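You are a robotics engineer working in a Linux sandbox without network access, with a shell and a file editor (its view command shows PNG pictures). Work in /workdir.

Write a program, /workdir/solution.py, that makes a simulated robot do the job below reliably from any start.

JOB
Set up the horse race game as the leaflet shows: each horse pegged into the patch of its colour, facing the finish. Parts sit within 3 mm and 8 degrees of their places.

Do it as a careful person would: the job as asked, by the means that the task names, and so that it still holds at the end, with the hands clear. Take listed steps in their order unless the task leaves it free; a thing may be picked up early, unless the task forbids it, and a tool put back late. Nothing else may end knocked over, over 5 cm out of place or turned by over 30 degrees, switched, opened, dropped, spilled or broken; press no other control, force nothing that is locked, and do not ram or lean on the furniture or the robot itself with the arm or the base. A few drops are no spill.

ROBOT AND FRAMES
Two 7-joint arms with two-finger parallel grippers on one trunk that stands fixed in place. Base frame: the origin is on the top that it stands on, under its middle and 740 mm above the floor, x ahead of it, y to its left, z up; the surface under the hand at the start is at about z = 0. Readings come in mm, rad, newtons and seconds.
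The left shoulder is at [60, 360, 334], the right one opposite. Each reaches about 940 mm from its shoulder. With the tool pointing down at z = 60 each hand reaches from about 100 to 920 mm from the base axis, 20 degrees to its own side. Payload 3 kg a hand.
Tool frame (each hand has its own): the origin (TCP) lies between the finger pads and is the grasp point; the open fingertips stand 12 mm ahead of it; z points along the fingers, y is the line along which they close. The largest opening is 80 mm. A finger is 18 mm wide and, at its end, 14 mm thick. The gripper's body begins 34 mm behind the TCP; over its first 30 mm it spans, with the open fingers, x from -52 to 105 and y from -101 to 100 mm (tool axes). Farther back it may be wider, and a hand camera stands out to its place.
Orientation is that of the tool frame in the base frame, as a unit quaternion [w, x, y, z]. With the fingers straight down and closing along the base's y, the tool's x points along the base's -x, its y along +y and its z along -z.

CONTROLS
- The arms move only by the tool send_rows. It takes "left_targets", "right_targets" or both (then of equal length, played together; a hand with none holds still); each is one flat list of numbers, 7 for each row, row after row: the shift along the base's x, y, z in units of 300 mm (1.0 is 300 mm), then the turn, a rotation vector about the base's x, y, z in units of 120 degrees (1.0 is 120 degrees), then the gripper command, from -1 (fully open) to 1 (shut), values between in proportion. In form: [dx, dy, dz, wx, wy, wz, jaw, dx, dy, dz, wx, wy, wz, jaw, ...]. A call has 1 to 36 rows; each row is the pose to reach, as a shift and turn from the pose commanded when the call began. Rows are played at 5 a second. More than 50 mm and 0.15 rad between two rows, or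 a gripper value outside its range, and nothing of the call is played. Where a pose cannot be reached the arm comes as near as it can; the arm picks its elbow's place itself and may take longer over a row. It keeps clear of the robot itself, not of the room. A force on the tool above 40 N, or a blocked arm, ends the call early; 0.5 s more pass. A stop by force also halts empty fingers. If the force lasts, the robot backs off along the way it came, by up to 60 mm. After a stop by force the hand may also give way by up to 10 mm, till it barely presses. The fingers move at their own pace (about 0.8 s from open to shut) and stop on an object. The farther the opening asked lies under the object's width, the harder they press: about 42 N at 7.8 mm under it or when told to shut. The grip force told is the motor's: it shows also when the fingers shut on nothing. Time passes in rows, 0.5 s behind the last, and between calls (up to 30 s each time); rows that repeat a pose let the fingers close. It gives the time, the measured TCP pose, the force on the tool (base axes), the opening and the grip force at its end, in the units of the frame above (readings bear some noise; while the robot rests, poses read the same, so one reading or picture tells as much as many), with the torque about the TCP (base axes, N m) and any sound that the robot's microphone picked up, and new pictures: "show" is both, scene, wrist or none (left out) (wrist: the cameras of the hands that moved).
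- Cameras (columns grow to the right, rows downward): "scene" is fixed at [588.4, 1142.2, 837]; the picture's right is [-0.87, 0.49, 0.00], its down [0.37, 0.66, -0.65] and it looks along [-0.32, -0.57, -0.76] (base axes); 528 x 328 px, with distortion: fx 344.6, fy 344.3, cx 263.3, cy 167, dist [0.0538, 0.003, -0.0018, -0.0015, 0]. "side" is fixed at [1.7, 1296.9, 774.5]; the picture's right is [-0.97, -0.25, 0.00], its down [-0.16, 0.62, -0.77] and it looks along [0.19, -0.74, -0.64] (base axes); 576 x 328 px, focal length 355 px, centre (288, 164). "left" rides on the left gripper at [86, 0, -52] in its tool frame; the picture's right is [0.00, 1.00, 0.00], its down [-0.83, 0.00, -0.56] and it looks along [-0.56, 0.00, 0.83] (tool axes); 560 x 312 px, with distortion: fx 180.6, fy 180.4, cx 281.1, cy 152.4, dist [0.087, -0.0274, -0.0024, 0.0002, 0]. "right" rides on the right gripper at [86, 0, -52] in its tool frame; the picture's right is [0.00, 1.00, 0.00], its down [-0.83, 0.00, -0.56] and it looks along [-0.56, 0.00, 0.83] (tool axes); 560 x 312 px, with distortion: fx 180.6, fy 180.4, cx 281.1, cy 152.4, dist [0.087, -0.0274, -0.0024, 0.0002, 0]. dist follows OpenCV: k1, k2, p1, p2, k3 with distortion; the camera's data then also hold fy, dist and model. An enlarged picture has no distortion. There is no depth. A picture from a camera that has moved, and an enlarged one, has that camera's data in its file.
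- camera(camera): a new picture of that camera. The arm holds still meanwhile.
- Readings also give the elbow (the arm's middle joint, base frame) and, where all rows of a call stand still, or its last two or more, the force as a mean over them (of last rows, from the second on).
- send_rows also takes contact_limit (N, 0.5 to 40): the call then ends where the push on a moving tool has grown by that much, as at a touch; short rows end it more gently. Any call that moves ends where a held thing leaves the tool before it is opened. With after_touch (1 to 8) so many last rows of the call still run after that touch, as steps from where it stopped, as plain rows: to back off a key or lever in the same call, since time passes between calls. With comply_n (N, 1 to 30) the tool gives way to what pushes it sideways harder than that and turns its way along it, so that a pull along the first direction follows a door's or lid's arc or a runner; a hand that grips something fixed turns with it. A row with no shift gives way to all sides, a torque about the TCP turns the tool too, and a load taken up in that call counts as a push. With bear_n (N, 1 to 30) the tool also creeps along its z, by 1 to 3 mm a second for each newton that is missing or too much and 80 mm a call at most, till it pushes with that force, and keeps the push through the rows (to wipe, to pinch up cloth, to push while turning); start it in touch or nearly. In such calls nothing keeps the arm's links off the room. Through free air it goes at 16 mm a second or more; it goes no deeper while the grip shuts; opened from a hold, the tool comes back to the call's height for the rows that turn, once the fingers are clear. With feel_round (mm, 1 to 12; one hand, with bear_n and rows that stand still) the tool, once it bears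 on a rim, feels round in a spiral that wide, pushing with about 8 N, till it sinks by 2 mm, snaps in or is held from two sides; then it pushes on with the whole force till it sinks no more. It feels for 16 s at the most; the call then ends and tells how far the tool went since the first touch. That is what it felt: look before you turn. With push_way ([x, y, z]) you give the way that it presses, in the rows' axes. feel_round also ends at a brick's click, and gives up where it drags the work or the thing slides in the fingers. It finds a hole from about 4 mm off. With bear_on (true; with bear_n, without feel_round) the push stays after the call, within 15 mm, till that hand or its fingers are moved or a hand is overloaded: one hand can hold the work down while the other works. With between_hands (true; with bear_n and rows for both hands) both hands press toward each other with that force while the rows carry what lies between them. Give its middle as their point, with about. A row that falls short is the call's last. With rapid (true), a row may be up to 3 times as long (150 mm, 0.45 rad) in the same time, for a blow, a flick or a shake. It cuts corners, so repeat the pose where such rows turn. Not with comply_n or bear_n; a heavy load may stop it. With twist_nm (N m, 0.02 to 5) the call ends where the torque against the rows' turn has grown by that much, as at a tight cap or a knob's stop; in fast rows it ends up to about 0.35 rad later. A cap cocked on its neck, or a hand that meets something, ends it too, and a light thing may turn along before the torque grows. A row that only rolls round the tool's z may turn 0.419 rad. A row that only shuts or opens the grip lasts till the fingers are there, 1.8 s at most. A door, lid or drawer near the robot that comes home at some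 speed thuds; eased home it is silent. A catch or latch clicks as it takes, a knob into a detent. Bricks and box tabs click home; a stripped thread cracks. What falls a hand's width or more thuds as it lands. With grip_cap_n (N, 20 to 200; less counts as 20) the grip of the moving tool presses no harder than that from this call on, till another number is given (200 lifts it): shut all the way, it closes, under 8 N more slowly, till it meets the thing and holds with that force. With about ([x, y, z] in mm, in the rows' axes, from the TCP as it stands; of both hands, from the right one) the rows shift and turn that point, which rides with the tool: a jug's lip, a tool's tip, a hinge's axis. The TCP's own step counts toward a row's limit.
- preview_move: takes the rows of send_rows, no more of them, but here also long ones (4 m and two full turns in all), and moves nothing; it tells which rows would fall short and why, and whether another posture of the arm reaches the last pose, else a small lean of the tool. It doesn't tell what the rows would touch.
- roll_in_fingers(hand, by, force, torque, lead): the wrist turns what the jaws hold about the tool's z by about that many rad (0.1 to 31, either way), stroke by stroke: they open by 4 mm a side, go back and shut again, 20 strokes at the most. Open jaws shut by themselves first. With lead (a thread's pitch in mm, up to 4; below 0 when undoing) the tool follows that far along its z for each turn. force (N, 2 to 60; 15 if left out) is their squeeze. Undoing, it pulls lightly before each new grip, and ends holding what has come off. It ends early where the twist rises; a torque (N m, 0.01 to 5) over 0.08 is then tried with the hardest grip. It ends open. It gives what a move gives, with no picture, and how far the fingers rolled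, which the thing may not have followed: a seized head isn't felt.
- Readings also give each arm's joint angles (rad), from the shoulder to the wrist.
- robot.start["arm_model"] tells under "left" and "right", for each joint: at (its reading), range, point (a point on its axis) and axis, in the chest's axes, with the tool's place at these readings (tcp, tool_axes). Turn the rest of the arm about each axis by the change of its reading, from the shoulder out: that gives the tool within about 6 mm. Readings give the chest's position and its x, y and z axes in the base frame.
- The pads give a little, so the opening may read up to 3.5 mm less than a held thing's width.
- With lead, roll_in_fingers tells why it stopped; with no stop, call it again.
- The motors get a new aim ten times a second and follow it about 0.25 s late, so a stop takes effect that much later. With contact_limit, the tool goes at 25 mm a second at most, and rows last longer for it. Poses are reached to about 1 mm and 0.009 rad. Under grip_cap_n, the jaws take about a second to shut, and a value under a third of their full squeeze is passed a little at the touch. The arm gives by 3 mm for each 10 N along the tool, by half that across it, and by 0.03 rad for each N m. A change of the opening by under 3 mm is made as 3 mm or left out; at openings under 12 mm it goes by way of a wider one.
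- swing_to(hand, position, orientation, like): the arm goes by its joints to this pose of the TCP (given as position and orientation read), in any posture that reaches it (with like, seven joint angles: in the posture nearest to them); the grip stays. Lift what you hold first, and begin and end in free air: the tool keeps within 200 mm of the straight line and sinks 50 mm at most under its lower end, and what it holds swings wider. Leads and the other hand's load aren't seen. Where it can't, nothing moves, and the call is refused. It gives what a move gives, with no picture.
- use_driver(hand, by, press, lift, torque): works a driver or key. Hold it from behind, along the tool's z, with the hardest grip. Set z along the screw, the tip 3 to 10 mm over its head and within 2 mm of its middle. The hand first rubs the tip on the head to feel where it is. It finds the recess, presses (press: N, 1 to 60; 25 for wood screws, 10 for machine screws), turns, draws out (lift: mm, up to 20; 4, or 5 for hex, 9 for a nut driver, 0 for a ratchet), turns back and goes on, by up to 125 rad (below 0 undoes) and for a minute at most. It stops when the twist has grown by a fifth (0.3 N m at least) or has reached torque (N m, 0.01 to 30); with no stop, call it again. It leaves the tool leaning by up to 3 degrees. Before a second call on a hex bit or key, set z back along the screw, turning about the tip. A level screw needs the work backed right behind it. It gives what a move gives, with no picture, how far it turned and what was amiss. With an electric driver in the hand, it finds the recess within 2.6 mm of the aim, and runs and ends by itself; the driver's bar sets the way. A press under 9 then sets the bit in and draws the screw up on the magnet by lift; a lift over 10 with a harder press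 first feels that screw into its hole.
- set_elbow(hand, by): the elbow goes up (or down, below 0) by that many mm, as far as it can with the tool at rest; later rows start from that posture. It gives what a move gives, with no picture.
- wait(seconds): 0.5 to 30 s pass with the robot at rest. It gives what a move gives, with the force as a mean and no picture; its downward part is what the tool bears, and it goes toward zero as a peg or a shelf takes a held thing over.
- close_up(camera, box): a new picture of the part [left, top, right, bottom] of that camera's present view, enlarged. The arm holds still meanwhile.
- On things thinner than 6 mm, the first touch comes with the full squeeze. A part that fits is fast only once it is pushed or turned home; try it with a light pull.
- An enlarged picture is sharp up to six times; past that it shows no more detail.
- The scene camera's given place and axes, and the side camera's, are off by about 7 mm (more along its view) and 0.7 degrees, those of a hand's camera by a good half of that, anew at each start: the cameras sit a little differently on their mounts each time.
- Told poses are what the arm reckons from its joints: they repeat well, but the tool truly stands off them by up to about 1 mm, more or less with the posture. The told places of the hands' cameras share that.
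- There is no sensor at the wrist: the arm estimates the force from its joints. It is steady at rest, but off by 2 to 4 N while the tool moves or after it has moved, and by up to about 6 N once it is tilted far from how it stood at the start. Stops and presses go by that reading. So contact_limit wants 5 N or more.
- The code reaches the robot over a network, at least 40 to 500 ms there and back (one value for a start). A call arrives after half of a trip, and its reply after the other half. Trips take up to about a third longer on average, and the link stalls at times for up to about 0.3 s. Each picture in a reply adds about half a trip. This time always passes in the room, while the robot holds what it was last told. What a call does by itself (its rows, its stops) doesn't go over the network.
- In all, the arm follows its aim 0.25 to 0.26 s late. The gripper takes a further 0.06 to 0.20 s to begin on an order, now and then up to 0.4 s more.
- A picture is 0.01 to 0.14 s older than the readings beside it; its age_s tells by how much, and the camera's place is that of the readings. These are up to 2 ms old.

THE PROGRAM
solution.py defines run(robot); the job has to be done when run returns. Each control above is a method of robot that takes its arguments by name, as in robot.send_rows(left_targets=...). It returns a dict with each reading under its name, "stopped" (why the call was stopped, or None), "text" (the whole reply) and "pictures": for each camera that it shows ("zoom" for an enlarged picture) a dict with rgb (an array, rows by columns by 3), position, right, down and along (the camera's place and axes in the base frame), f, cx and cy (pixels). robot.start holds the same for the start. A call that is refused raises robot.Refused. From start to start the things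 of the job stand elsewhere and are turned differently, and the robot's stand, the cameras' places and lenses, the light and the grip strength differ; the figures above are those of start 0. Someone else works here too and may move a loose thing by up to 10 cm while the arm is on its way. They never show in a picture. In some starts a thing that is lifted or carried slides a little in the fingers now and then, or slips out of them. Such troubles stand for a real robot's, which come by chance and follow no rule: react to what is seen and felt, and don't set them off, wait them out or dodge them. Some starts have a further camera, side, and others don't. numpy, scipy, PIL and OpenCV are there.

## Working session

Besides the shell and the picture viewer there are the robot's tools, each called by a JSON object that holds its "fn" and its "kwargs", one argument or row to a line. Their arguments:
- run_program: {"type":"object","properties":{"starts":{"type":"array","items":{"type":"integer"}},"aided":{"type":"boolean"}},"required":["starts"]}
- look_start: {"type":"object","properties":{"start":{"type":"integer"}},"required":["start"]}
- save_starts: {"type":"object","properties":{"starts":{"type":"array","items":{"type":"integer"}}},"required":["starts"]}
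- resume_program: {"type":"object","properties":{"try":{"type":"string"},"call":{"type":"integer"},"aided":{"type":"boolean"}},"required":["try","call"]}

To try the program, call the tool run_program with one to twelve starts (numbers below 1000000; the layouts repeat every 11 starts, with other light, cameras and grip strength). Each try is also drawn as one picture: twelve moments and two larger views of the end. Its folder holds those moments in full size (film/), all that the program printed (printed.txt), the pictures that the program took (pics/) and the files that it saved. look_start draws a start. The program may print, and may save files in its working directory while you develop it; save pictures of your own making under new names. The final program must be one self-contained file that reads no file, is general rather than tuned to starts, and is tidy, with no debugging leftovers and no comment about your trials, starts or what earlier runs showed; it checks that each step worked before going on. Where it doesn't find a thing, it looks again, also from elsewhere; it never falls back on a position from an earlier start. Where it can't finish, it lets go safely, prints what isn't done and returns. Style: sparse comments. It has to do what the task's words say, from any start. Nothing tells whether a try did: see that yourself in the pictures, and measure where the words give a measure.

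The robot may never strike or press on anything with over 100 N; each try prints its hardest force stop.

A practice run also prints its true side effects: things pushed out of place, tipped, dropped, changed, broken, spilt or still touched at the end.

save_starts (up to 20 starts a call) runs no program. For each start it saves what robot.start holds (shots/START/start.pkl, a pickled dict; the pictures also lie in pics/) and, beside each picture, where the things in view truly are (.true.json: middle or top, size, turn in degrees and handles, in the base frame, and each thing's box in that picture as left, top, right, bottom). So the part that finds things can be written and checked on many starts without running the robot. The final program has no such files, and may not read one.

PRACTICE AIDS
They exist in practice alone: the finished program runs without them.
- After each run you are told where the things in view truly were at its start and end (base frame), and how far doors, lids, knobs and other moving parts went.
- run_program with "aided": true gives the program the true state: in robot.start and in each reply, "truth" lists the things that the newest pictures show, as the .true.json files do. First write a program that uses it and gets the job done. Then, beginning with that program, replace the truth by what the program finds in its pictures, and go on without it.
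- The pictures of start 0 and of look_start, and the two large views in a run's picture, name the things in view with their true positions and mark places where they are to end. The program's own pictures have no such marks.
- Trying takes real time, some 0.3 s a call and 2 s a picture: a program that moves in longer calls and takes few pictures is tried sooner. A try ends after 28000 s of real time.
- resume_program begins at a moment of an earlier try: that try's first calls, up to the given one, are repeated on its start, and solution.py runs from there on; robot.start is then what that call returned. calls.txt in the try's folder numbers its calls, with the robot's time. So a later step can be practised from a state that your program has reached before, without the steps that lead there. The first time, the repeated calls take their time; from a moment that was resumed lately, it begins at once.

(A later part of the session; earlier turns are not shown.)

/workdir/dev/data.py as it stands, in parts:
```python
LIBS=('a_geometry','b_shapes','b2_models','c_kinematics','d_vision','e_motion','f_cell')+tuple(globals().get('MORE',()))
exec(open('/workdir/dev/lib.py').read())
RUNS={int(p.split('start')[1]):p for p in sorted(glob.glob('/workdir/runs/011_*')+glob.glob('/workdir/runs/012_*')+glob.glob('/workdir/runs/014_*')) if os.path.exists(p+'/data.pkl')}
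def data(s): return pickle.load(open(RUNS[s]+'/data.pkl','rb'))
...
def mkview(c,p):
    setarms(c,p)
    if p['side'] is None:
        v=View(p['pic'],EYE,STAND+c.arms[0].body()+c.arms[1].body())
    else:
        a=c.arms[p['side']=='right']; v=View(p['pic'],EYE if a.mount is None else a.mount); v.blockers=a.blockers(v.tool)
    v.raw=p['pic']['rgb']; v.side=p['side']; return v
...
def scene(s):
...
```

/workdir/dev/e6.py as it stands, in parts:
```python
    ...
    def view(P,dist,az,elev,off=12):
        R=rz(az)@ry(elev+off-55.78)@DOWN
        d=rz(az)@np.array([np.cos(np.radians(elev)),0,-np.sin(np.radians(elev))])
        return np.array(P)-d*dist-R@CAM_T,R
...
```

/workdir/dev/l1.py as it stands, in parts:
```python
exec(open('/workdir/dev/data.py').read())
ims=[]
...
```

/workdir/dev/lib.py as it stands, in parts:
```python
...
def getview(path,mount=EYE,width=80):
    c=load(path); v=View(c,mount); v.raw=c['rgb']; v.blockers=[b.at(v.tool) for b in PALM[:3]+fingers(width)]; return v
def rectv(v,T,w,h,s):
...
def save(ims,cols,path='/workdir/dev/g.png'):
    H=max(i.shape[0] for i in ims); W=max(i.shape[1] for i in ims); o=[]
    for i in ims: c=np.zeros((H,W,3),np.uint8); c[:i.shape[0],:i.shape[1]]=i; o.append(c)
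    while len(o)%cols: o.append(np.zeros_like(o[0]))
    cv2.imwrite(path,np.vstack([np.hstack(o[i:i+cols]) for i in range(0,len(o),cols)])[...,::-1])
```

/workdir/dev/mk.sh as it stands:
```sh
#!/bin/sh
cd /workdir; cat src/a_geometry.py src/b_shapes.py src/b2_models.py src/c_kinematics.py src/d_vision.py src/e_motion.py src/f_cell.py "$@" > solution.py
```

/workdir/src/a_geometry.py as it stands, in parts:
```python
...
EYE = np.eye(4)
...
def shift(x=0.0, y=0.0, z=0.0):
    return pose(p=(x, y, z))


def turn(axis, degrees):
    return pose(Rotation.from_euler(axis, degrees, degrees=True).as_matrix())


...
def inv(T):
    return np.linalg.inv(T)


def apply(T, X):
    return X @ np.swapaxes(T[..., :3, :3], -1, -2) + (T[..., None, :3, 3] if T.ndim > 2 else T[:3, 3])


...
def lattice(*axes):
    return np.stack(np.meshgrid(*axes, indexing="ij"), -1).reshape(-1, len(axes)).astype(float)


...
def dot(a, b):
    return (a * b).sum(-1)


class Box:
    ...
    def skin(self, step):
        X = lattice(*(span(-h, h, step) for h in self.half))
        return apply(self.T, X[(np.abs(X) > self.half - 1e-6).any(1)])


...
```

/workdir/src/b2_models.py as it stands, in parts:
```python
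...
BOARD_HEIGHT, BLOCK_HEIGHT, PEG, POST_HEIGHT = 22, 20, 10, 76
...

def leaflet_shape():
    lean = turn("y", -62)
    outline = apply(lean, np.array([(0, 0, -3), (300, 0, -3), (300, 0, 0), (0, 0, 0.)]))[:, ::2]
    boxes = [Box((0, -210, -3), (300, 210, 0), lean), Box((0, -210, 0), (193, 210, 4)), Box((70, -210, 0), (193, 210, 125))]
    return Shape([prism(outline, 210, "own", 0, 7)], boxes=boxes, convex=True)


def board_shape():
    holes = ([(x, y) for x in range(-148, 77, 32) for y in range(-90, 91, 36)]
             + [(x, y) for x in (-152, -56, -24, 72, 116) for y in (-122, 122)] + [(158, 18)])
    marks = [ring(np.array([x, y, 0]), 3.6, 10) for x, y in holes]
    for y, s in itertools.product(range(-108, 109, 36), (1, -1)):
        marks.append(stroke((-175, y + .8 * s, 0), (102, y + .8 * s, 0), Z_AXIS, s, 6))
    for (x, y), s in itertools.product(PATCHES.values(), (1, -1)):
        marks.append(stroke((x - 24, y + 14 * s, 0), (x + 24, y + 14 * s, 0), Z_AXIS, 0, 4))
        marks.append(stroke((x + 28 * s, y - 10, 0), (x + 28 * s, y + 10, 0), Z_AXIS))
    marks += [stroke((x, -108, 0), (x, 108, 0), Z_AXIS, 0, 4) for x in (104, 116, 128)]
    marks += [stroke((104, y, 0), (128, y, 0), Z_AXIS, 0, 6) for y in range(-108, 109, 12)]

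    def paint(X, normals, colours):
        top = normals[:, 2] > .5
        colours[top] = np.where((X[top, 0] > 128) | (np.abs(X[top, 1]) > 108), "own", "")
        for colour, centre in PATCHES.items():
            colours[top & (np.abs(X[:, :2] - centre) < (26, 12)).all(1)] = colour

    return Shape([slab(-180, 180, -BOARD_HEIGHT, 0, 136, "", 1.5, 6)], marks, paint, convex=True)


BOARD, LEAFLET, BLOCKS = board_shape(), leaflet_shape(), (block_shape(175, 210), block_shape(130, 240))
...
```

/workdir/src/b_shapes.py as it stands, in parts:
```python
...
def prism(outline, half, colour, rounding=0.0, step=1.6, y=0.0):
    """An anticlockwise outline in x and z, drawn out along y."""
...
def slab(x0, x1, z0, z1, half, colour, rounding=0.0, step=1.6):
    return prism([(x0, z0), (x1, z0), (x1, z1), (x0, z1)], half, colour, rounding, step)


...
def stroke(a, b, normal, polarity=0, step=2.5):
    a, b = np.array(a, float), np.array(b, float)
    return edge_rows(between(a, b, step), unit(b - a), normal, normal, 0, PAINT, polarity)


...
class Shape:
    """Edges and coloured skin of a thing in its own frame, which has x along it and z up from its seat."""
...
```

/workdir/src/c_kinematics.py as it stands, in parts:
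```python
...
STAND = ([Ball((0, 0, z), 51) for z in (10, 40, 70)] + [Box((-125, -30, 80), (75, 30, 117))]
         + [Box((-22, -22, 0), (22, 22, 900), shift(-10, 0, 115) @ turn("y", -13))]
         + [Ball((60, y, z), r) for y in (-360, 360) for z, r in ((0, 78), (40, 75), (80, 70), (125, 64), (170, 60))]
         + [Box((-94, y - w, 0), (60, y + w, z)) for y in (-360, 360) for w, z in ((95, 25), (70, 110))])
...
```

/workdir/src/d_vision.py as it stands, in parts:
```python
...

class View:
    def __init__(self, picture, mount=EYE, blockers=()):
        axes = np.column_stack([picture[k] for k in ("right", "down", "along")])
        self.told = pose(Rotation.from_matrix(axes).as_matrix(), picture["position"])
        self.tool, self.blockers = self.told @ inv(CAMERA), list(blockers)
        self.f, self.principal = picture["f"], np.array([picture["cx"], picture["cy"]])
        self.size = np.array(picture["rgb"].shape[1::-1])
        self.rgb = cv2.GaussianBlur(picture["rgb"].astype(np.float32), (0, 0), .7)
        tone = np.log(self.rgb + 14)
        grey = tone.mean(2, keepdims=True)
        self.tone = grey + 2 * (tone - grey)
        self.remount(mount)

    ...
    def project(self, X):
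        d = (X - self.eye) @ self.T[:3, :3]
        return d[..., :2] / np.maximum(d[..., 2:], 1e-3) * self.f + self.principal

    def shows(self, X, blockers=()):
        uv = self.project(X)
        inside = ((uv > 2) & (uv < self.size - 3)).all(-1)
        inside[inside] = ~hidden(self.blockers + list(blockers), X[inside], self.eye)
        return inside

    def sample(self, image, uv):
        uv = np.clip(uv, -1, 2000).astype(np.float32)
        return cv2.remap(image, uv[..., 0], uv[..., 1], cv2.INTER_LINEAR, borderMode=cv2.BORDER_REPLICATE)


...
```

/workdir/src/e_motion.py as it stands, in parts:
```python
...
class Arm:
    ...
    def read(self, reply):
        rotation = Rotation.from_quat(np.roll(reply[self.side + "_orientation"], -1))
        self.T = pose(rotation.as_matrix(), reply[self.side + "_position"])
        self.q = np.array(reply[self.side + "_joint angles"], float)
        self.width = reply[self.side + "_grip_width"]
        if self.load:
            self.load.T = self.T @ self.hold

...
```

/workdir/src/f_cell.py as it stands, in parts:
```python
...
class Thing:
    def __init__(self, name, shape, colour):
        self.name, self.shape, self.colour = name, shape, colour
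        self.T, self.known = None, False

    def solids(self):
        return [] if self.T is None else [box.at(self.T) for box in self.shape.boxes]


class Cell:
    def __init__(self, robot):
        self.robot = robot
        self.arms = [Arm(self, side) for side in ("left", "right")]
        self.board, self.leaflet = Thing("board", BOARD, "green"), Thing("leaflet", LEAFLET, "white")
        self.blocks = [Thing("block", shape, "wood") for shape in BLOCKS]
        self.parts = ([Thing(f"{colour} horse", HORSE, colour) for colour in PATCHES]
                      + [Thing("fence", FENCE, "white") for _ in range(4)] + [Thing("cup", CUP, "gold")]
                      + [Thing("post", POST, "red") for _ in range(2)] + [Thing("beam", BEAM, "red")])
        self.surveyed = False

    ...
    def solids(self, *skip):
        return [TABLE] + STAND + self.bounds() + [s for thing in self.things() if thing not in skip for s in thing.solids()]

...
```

View /workdir/dev/g.png

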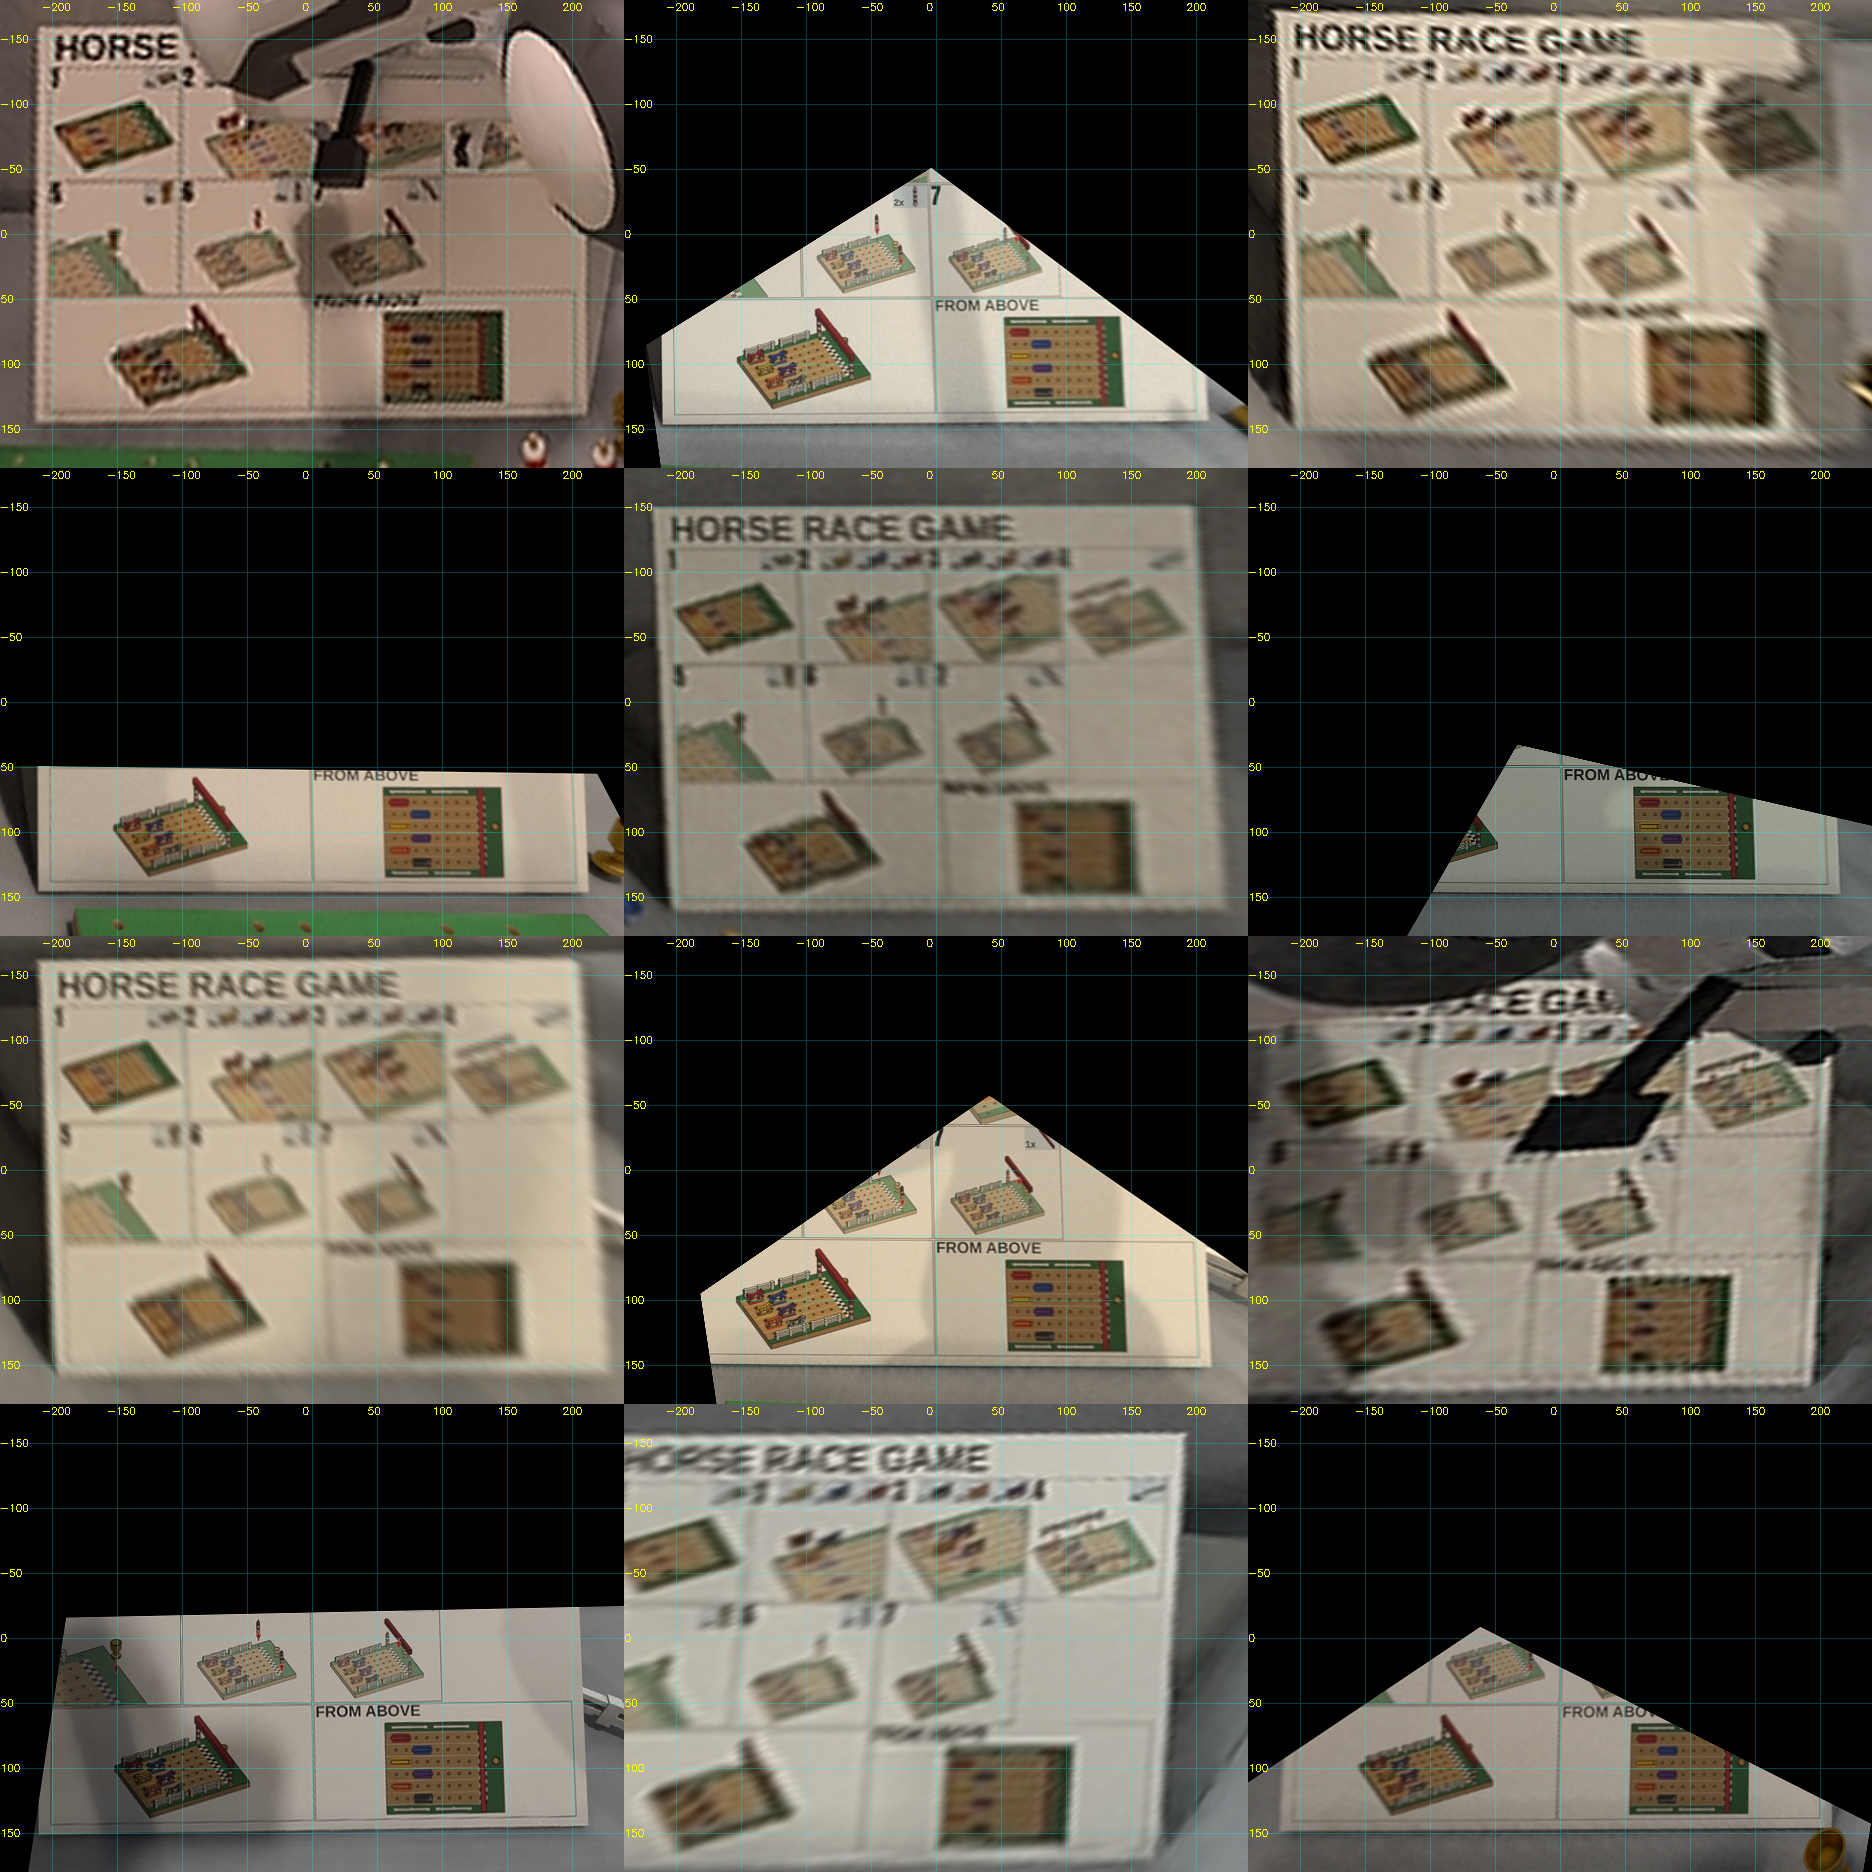

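```bash
cd /workdir && python3 - <<'E'
import re
p='src/b2_models.py'; s=open(p).read()
a=s.index('def leaflet_shape'); b=s.index('def board_shape')
s=s[:a]+'''def leaflet_shape():
    lean = turn("y", -62)
    outline = apply(lean, np.array([(0, 0, -3), (300, 0, -3), (300, 0, 0), (0, 0, 0.)]))[:, ::2]
    pictures = [[(16, -56), (84, -56), (84, -146), (16, -146)], [(15, 130), (56, 152), (73, 84), (43, 50)]]
    marks = [stroke(*apply(lean, np.c_[[a, b], [0, 0]]), lean[:3, 2])
             for corners in pictures for a, b in zip(corners, corners[1:] + corners[:1])]

    def paint(X, normals, colours):
        sheet = X @ lean[:3, :2]
        for corners in pictures:
            colours[[cv2.pointPolygonTest(np.float32(corners), tuple(point), False) > 0 for point in sheet]] = "own"

    boxes = [Box((0, -210, -3), (300, 210, 0), lean), Box((0, -210, 0), (193, 210, 4)), Box((70, -210, 0), (193, 210, 125))]
    return Shape([prism(outline, 210, "", 0, 5)], marks, paint, boxes, convex=True)


'''+s[b:]
s=s.replace('''        colours[top] = np.where((X[top, 0] > 128) | (np.abs(X[top, 1]) > 108), "own", "")
''','''        colours[top] = "own"
        track = top & (X[:, 0] < 128) & (np.abs(X[:, 1]) < 108)
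        chequer = np.where(((X[track, 0] - 104) // 12 + X[track, 1] // 12) % 2, "black", "white")
        colours[track] = np.where(X[track, 0] > 104, chequer, "wood")
''')
s=s.replace('slab(-180, 180, -BOARD_HEIGHT, 0, 136, "", 1.5, 6)','slab(-180, 180, -BOARD_HEIGHT, 0, 136, "", 1.5, 4)')
open(p,'w').write(s)
p='src/d_vision.py'; s=open(p).read()
s=s.replace('''class View:
    def __init__(self, picture, mount=EYE, blockers=()):''','''def colour_cast(rgb):
    """The camera's gain for each colour, from the grey things that fill most of a picture."""
    tone = np.log(rgb.reshape(-1, 3)[::7] + 1.0)
    tone = tone[(tone.min(1) > 3.7) & (tone.max(1) < 5.45)]
    tone, cast = tone - tone.mean(1, keepdims=True), np.zeros(3)
    for radius in (.25, .12, .06):
        cast = np.median(np.vstack([tone[np.linalg.norm(tone - cast, axis=1) < radius], cast]), 0)
    return np.exp(cast).astype(np.float32)


class View:
    def __init__(self, picture, cast=1, mount=EYE, blockers=()):''')
s=s.replace('picture["rgb"].astype(np.float32), (0, 0), .7)','picture["rgb"].astype(np.float32) / cast, (0, 0), .7)')
open(p,'w').write(s)
p='dev/data.py'; s=open(p).read()
s=s.replace("View(p['pic'],EYE,STAND","View(p['pic'],colour_cast(p['pic']['rgb']),EYE,STAND").replace("View(p['pic'],EYE if","View(p['pic'],colour_cast(a.lens['rgb']),EYE if")
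open(p,'w').write(s)
p='dev/lib.py'; s=open(p).read(); s=s.replace('View(c,mount)','View(c,1,mount)'); open(p,'w').write(s)
E
cat > src/d2_matching.py <<'E'


# ---------------------------------------------------------------- finding things by their colours

# Hue and its tolerance in degrees, least and most saturation.
HUES = {"red": (1, 10, .38, 2), "orange": (21.5, 5.5, .56, 2), "wood": (33, 6, .27, .72), "yellow": (43.5, 6, .56, 2),
        "gold": (39, 10, .62, 2), "green": (128, 25, .2, 2), "blue": (222, 16, .33, 2), "purple": (273, 20, .22, 2)}
PLAN_LEVEL, UNSEEN = 20, .25


def ramp(value, start, end):
    return np.clip((value - start) / (end - start), 0, 1)


def disc(radius):
    return cv2.getStructuringElement(cv2.MORPH_ELLIPSE, (2 * int(max(1, round(radius))) + 1,) * 2)


class Plan:
    """A picture laid flat on a level plane, as a map for each colour."""

    def __init__(self, view, lo, hi, step, blockers=(), known=()):
        self.view, self.lo, self.step, self.known, self.maps = view, np.array(lo, float), step, known, {}
        xs, ys = (np.arange(a, b, step) for a, b in zip(lo, hi))
        X = lattice(xs, ys, [PLAN_LEVEL]).reshape(len(xs), len(ys), 3)
        self.rgb = view.sample(view.rgb, view.project(X))
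        self.hue, self.saturation, self.value = cv2.split(cv2.cvtColor(self.rgb, cv2.COLOR_RGB2HSV))
        self.seen = cv2.resize(view.shows(X[::3, ::3], blockers).astype(np.float32), self.hue.shape[::-1])

    def cells(self, X):
        eye = self.view.eye
        flat = eye + (X - eye) * ((eye[2] - PLAN_LEVEL) / np.maximum(eye[2] - X[..., 2:], 20))
        return np.rint((flat[..., :2] - self.lo) / self.step).astype(int)

    def likeness(self, colour):
        if colour in HUES:
            hue, tolerance, least, most = HUES[colour]
            off = (self.hue - hue + 180) % 360 - 180
            return (np.exp(-np.abs(off / tolerance) ** 3 / 2) * ramp(self.saturation, least - .1, least + .1)
                    * ramp(self.saturation, most + .08, most - .08) * ramp(self.value, 15, 35))
        if colour == "white":
            pale = self.rgb.min(2) + 5
            ground = cv2.morphologyEx(pale, cv2.MORPH_OPEN, disc(17 / self.step))
            return ramp(pale / ground, 1.06, 1.36) * ramp(self.saturation, .4, .25)
        ground = cv2.morphologyEx(self.value + 5, cv2.MORPH_CLOSE, disc(26 / self.step))
        return ramp((self.value + 5) / ground, .78, .5) * ramp(self.saturation, .42, .25)

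    def map(self, colour):
        """How like the colour each cell is, leaving out what the known things account for."""
        if colour not in self.maps:
            taken = np.zeros(self.hue.shape, np.uint8)
            for thing in self.known:
                cells = self.cells(apply(thing.T, thing.shape.skin[thing.colours == colour]))
                cells = cells[((cells >= 0) & (cells < taken.shape)).all(1)]
                taken[cells[:, 0], cells[:, 1]] = 1
            taken = cv2.dilate(taken, disc(5 / self.step))
            self.maps[colour] = (self.likeness(colour) * (1 - taken) * self.seen).astype(np.float32)
        return self.maps[colour]

    def cut(self, image, corner, size):
        offset = np.float32([[1, 0, -corner[1]], [0, 1, -corner[0]]])
        return cv2.warpAffine(image, offset, (int(size[1]), int(size[0])), flags=cv2.INTER_NEAREST)

    def scores(self, thing, T, reach):
        """How well the thing's colours fit for each shift of T by up to reach cells, and how much that tells."""
        shape, eye = thing.shape, apply(inv(T), self.view.eye)
        front = np.flatnonzero(dot(shape.normals, eye - shape.skin) > 0)
        front = front[np.argsort(shape.skin[front] @ (eye - shape.centre))]
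        cells, border = self.cells(apply(T, shape.skin[front])), 3
        corner = cells.min(0) - border
        cells, size = cells - corner, cells.max(0) - corner + border + 1
        nearest = np.full(size, -1)
        nearest[cells[:, 0], cells[:, 1]] = front
        body = nearest >= 0
        filled = cv2.morphologyEx(body.astype(np.uint8), cv2.MORPH_CLOSE, disc(1))
        surround = (cv2.dilate(filled, disc(border)) - filled).astype(np.float32)
        palette = thing.palette[nearest]
        weight = body * (palette >= 0) * (.4 + .6 * (shape.normals @ T[2, :3]).clip(0))[nearest]
        weight = (weight / (weight.sum() + 1e-6)).astype(np.float32)
        seen = self.cut(self.seen, corner - reach, size + 2 * reach)
        total = 0
        for index, colour in enumerate(thing.shades):
            stencil = weight * (palette == index) - (colour == thing.colour) * .6 * surround / surround.sum()
            image = self.cut(self.map(colour), corner - reach, size + 2 * reach) + UNSEEN * (1 - seen)
            total = total + cv2.matchTemplate(image, stencil.astype(np.float32), cv2.TM_CCORR)
        return total

    def worth(self, centre, radius):
        """How much the picture tells of a place: the share that it shows, times its sharpness there."""
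        cells = int(radius / self.step) + 1
        share = self.cut(self.seen, self.cells(centre) - cells, (2 * cells, 2 * cells)).mean()
        return share * min(2.5, self.view.f / np.linalg.norm(centre - self.view.eye))

    def peaks(self, colour, radius, count):
        blurred = cv2.GaussianBlur(self.map(colour), (0, 0), radius / self.step)
        cells = np.argwhere((blurred == cv2.dilate(blurred, np.ones((int(3 * radius / self.step) | 1,) * 2))) & (blurred > .06))
        return sorted(((blurred[tuple(cell)], self.lo + cell * self.step) for cell in cells), key=lambda p: -p[0])[:count]
E
cat > src/g_finding.py <<'E'


def resting_poses(shape, floor, pegged):
    """The ways in which a shape may rest on a floor, about its middle, each with the headings to try."""
    poses = []
    for tilt in shape.tilts:
        T = turn("x", tilt) @ shift(*-shape.centre)
        T = shift(z=floor - apply(T, shape.skin)[:, 2].min()) @ T
        period = shape.period[tilt != 0]
        poses.append((T, period))
        if tilt == 0 and pegged and shape.lo[2] < -1:
            poses.append((shift(z=-PEG) @ T, period))
    step = min(15, 420 / shape.size + 3)
    return [turn("z", yaw) @ T for T, period in poses for yaw in np.linspace(0, period, max(1, round(period / step)), endpoint=False)]


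def match(thing, plans, spot, poses, reach):
    """The best shift for each of the poses round a spot: a list of scores and poses, the best first."""
    centre = np.append(spot, PLAN_LEVEL)
    ranked = sorted(((plan.worth(centre, thing.shape.size / 3), i) for i, plan in enumerate(plans)), reverse=True)
    used = [(worth, plans[i]) for worth, i in ranked[:2] if worth > .3 * ranked[0][0]]
    if not used:
        return []
    step, found = plans[0].step, []
    cells = int(reach / step)
    for T in poses:
        T = shift(*spot) @ T
        scores = sum(worth * plan.scores(thing, T, cells) for worth, plan in used) / sum(worth for worth, _ in used)
        best = np.array(np.unravel_index(scores.argmax(), scores.shape))
        found.append((scores.max(), shift(*(best - cells) * step) @ T))
    return sorted(found, key=lambda f: -f[0])
E
python3 - <<'E'
p='/workdir/src/f_cell.py'; s=open(p).read()
s=s.replace('''        self.T, self.known = None, False
''','''        self.T, self.known = None, False
        self.colours = np.where(shape.colours == "own", colour, shape.colours)
        self.shades = sorted(set(self.colours) - {""})
        self.palette = np.where(self.colours == "", -1, np.searchsorted(self.shades, self.colours))
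''').replace('Thing("leaflet", LEAFLET, "white")','Thing("leaflet", LEAFLET, "wood")')
open(p,'w').write(s)
E
cat > dev/m1.py <<'E'
MORE=('d2_matching','g_finding')
exec(open('/workdir/dev/data.py').read())
s=int(sys.argv[1]); d,c,tr,V=scene(s); y=c.board.T[1,3]
t=[t for t in tr if 'leaflet' in t['name']][0]; c.leaflet.T=shift(*t['centre'][:2],0)@turn('z',t['yaw']+90)@shift(-96.5)
t0=time.time(); P=[Plan(v,(-60,y-520),(700,y+600),1.5,c.leaflet.solids()[:1],[c.board]) for v in V[:3]]; print(time.time()-t0)
ims=[]
for p in P:
    g=lambda n:(p.map(n)*255).astype(np.uint8)
    ims+=[(p.rgb*p.seen[...,None]).clip(0,255).astype(np.uint8),np.dstack([g('red'),g('white'),g('black')]),np.dstack([g('orange'),g('yellow'),g('wood')//2+g('purple')//2+g('blue')//2])]
print(time.time()-t0)
save([cv2.resize(i,None,fx=.85,fy=.85,interpolation=cv2.INTER_AREA) for i in ims],3)
E
python3 dev/m1.py 5
```

```text
0.3224787712097168
0.6625728607177734
```

View /workdir/dev/g.png

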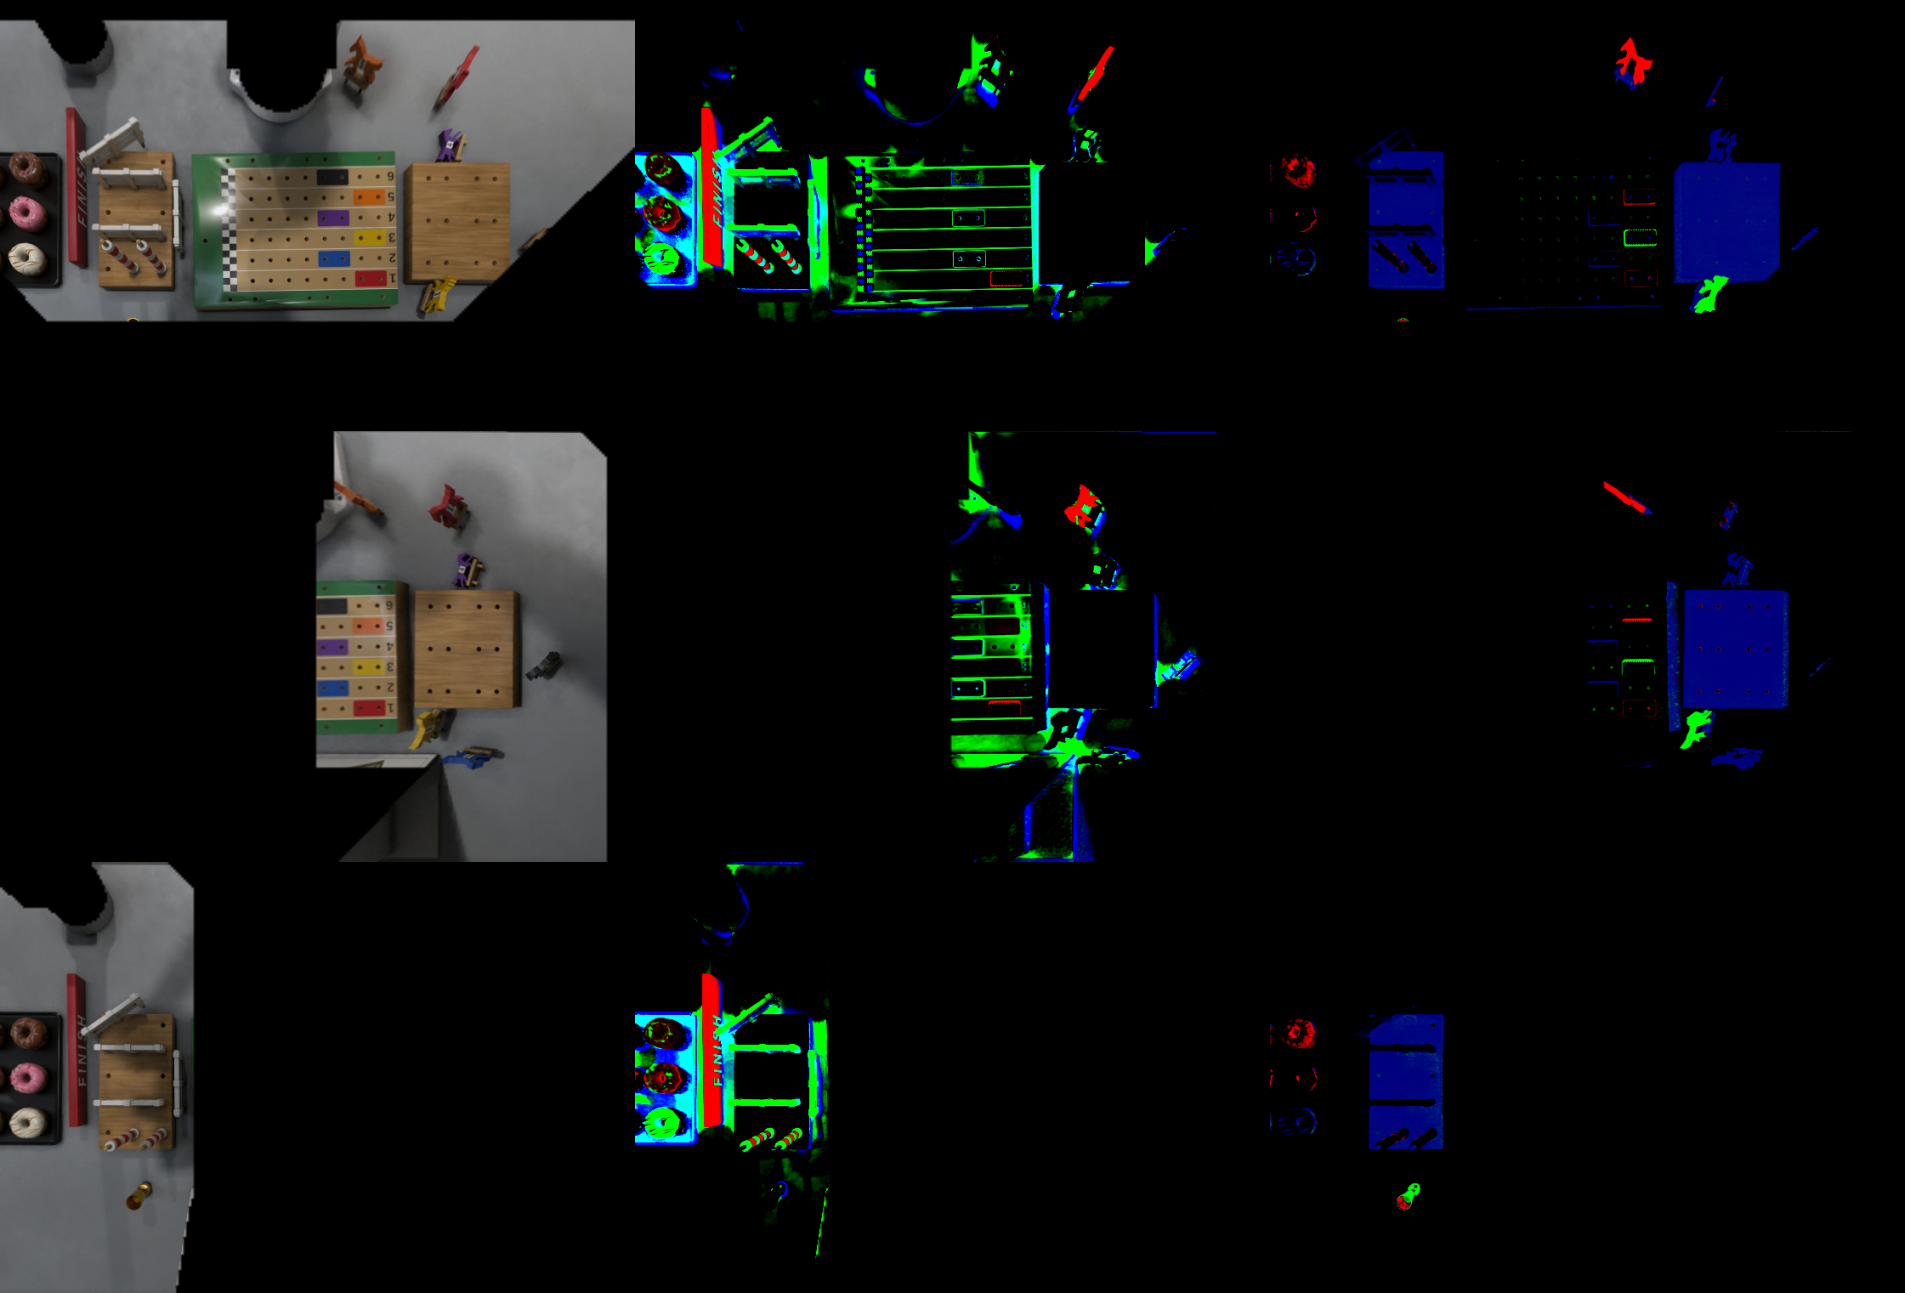

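```bash
cd /workdir && python3 - <<'E'
p='src/d2_matching.py'; s=open(p).read()
a=s.index('        if colour == "white":'); b=s.index('    def map(')
s=s[:a]+'''        level = self.rgb[..., 1].clip(0, 255)
        ground = cv2.medianBlur(level.astype(np.uint8), int(75 / self.step) | 1)
        contrast = (level + 5) / (ground + 5.0)
        return (ramp(contrast, 1.12, 1.45) if colour == "white" else ramp(contrast, .72, .48)) * ramp(self.saturation, .38, .24)

'''+s[b:]
s=s.replace("(.4 + .6 * (shape","(.25 + (shape").replace("cv2.dilate(taken, disc(5 / self.step))","cv2.dilate(taken, disc(6 / self.step))")
open(p,'w').write(s)
E
python3 dev/m1.py 5
```

```text
0.3250150680541992
0.498093843460083
```

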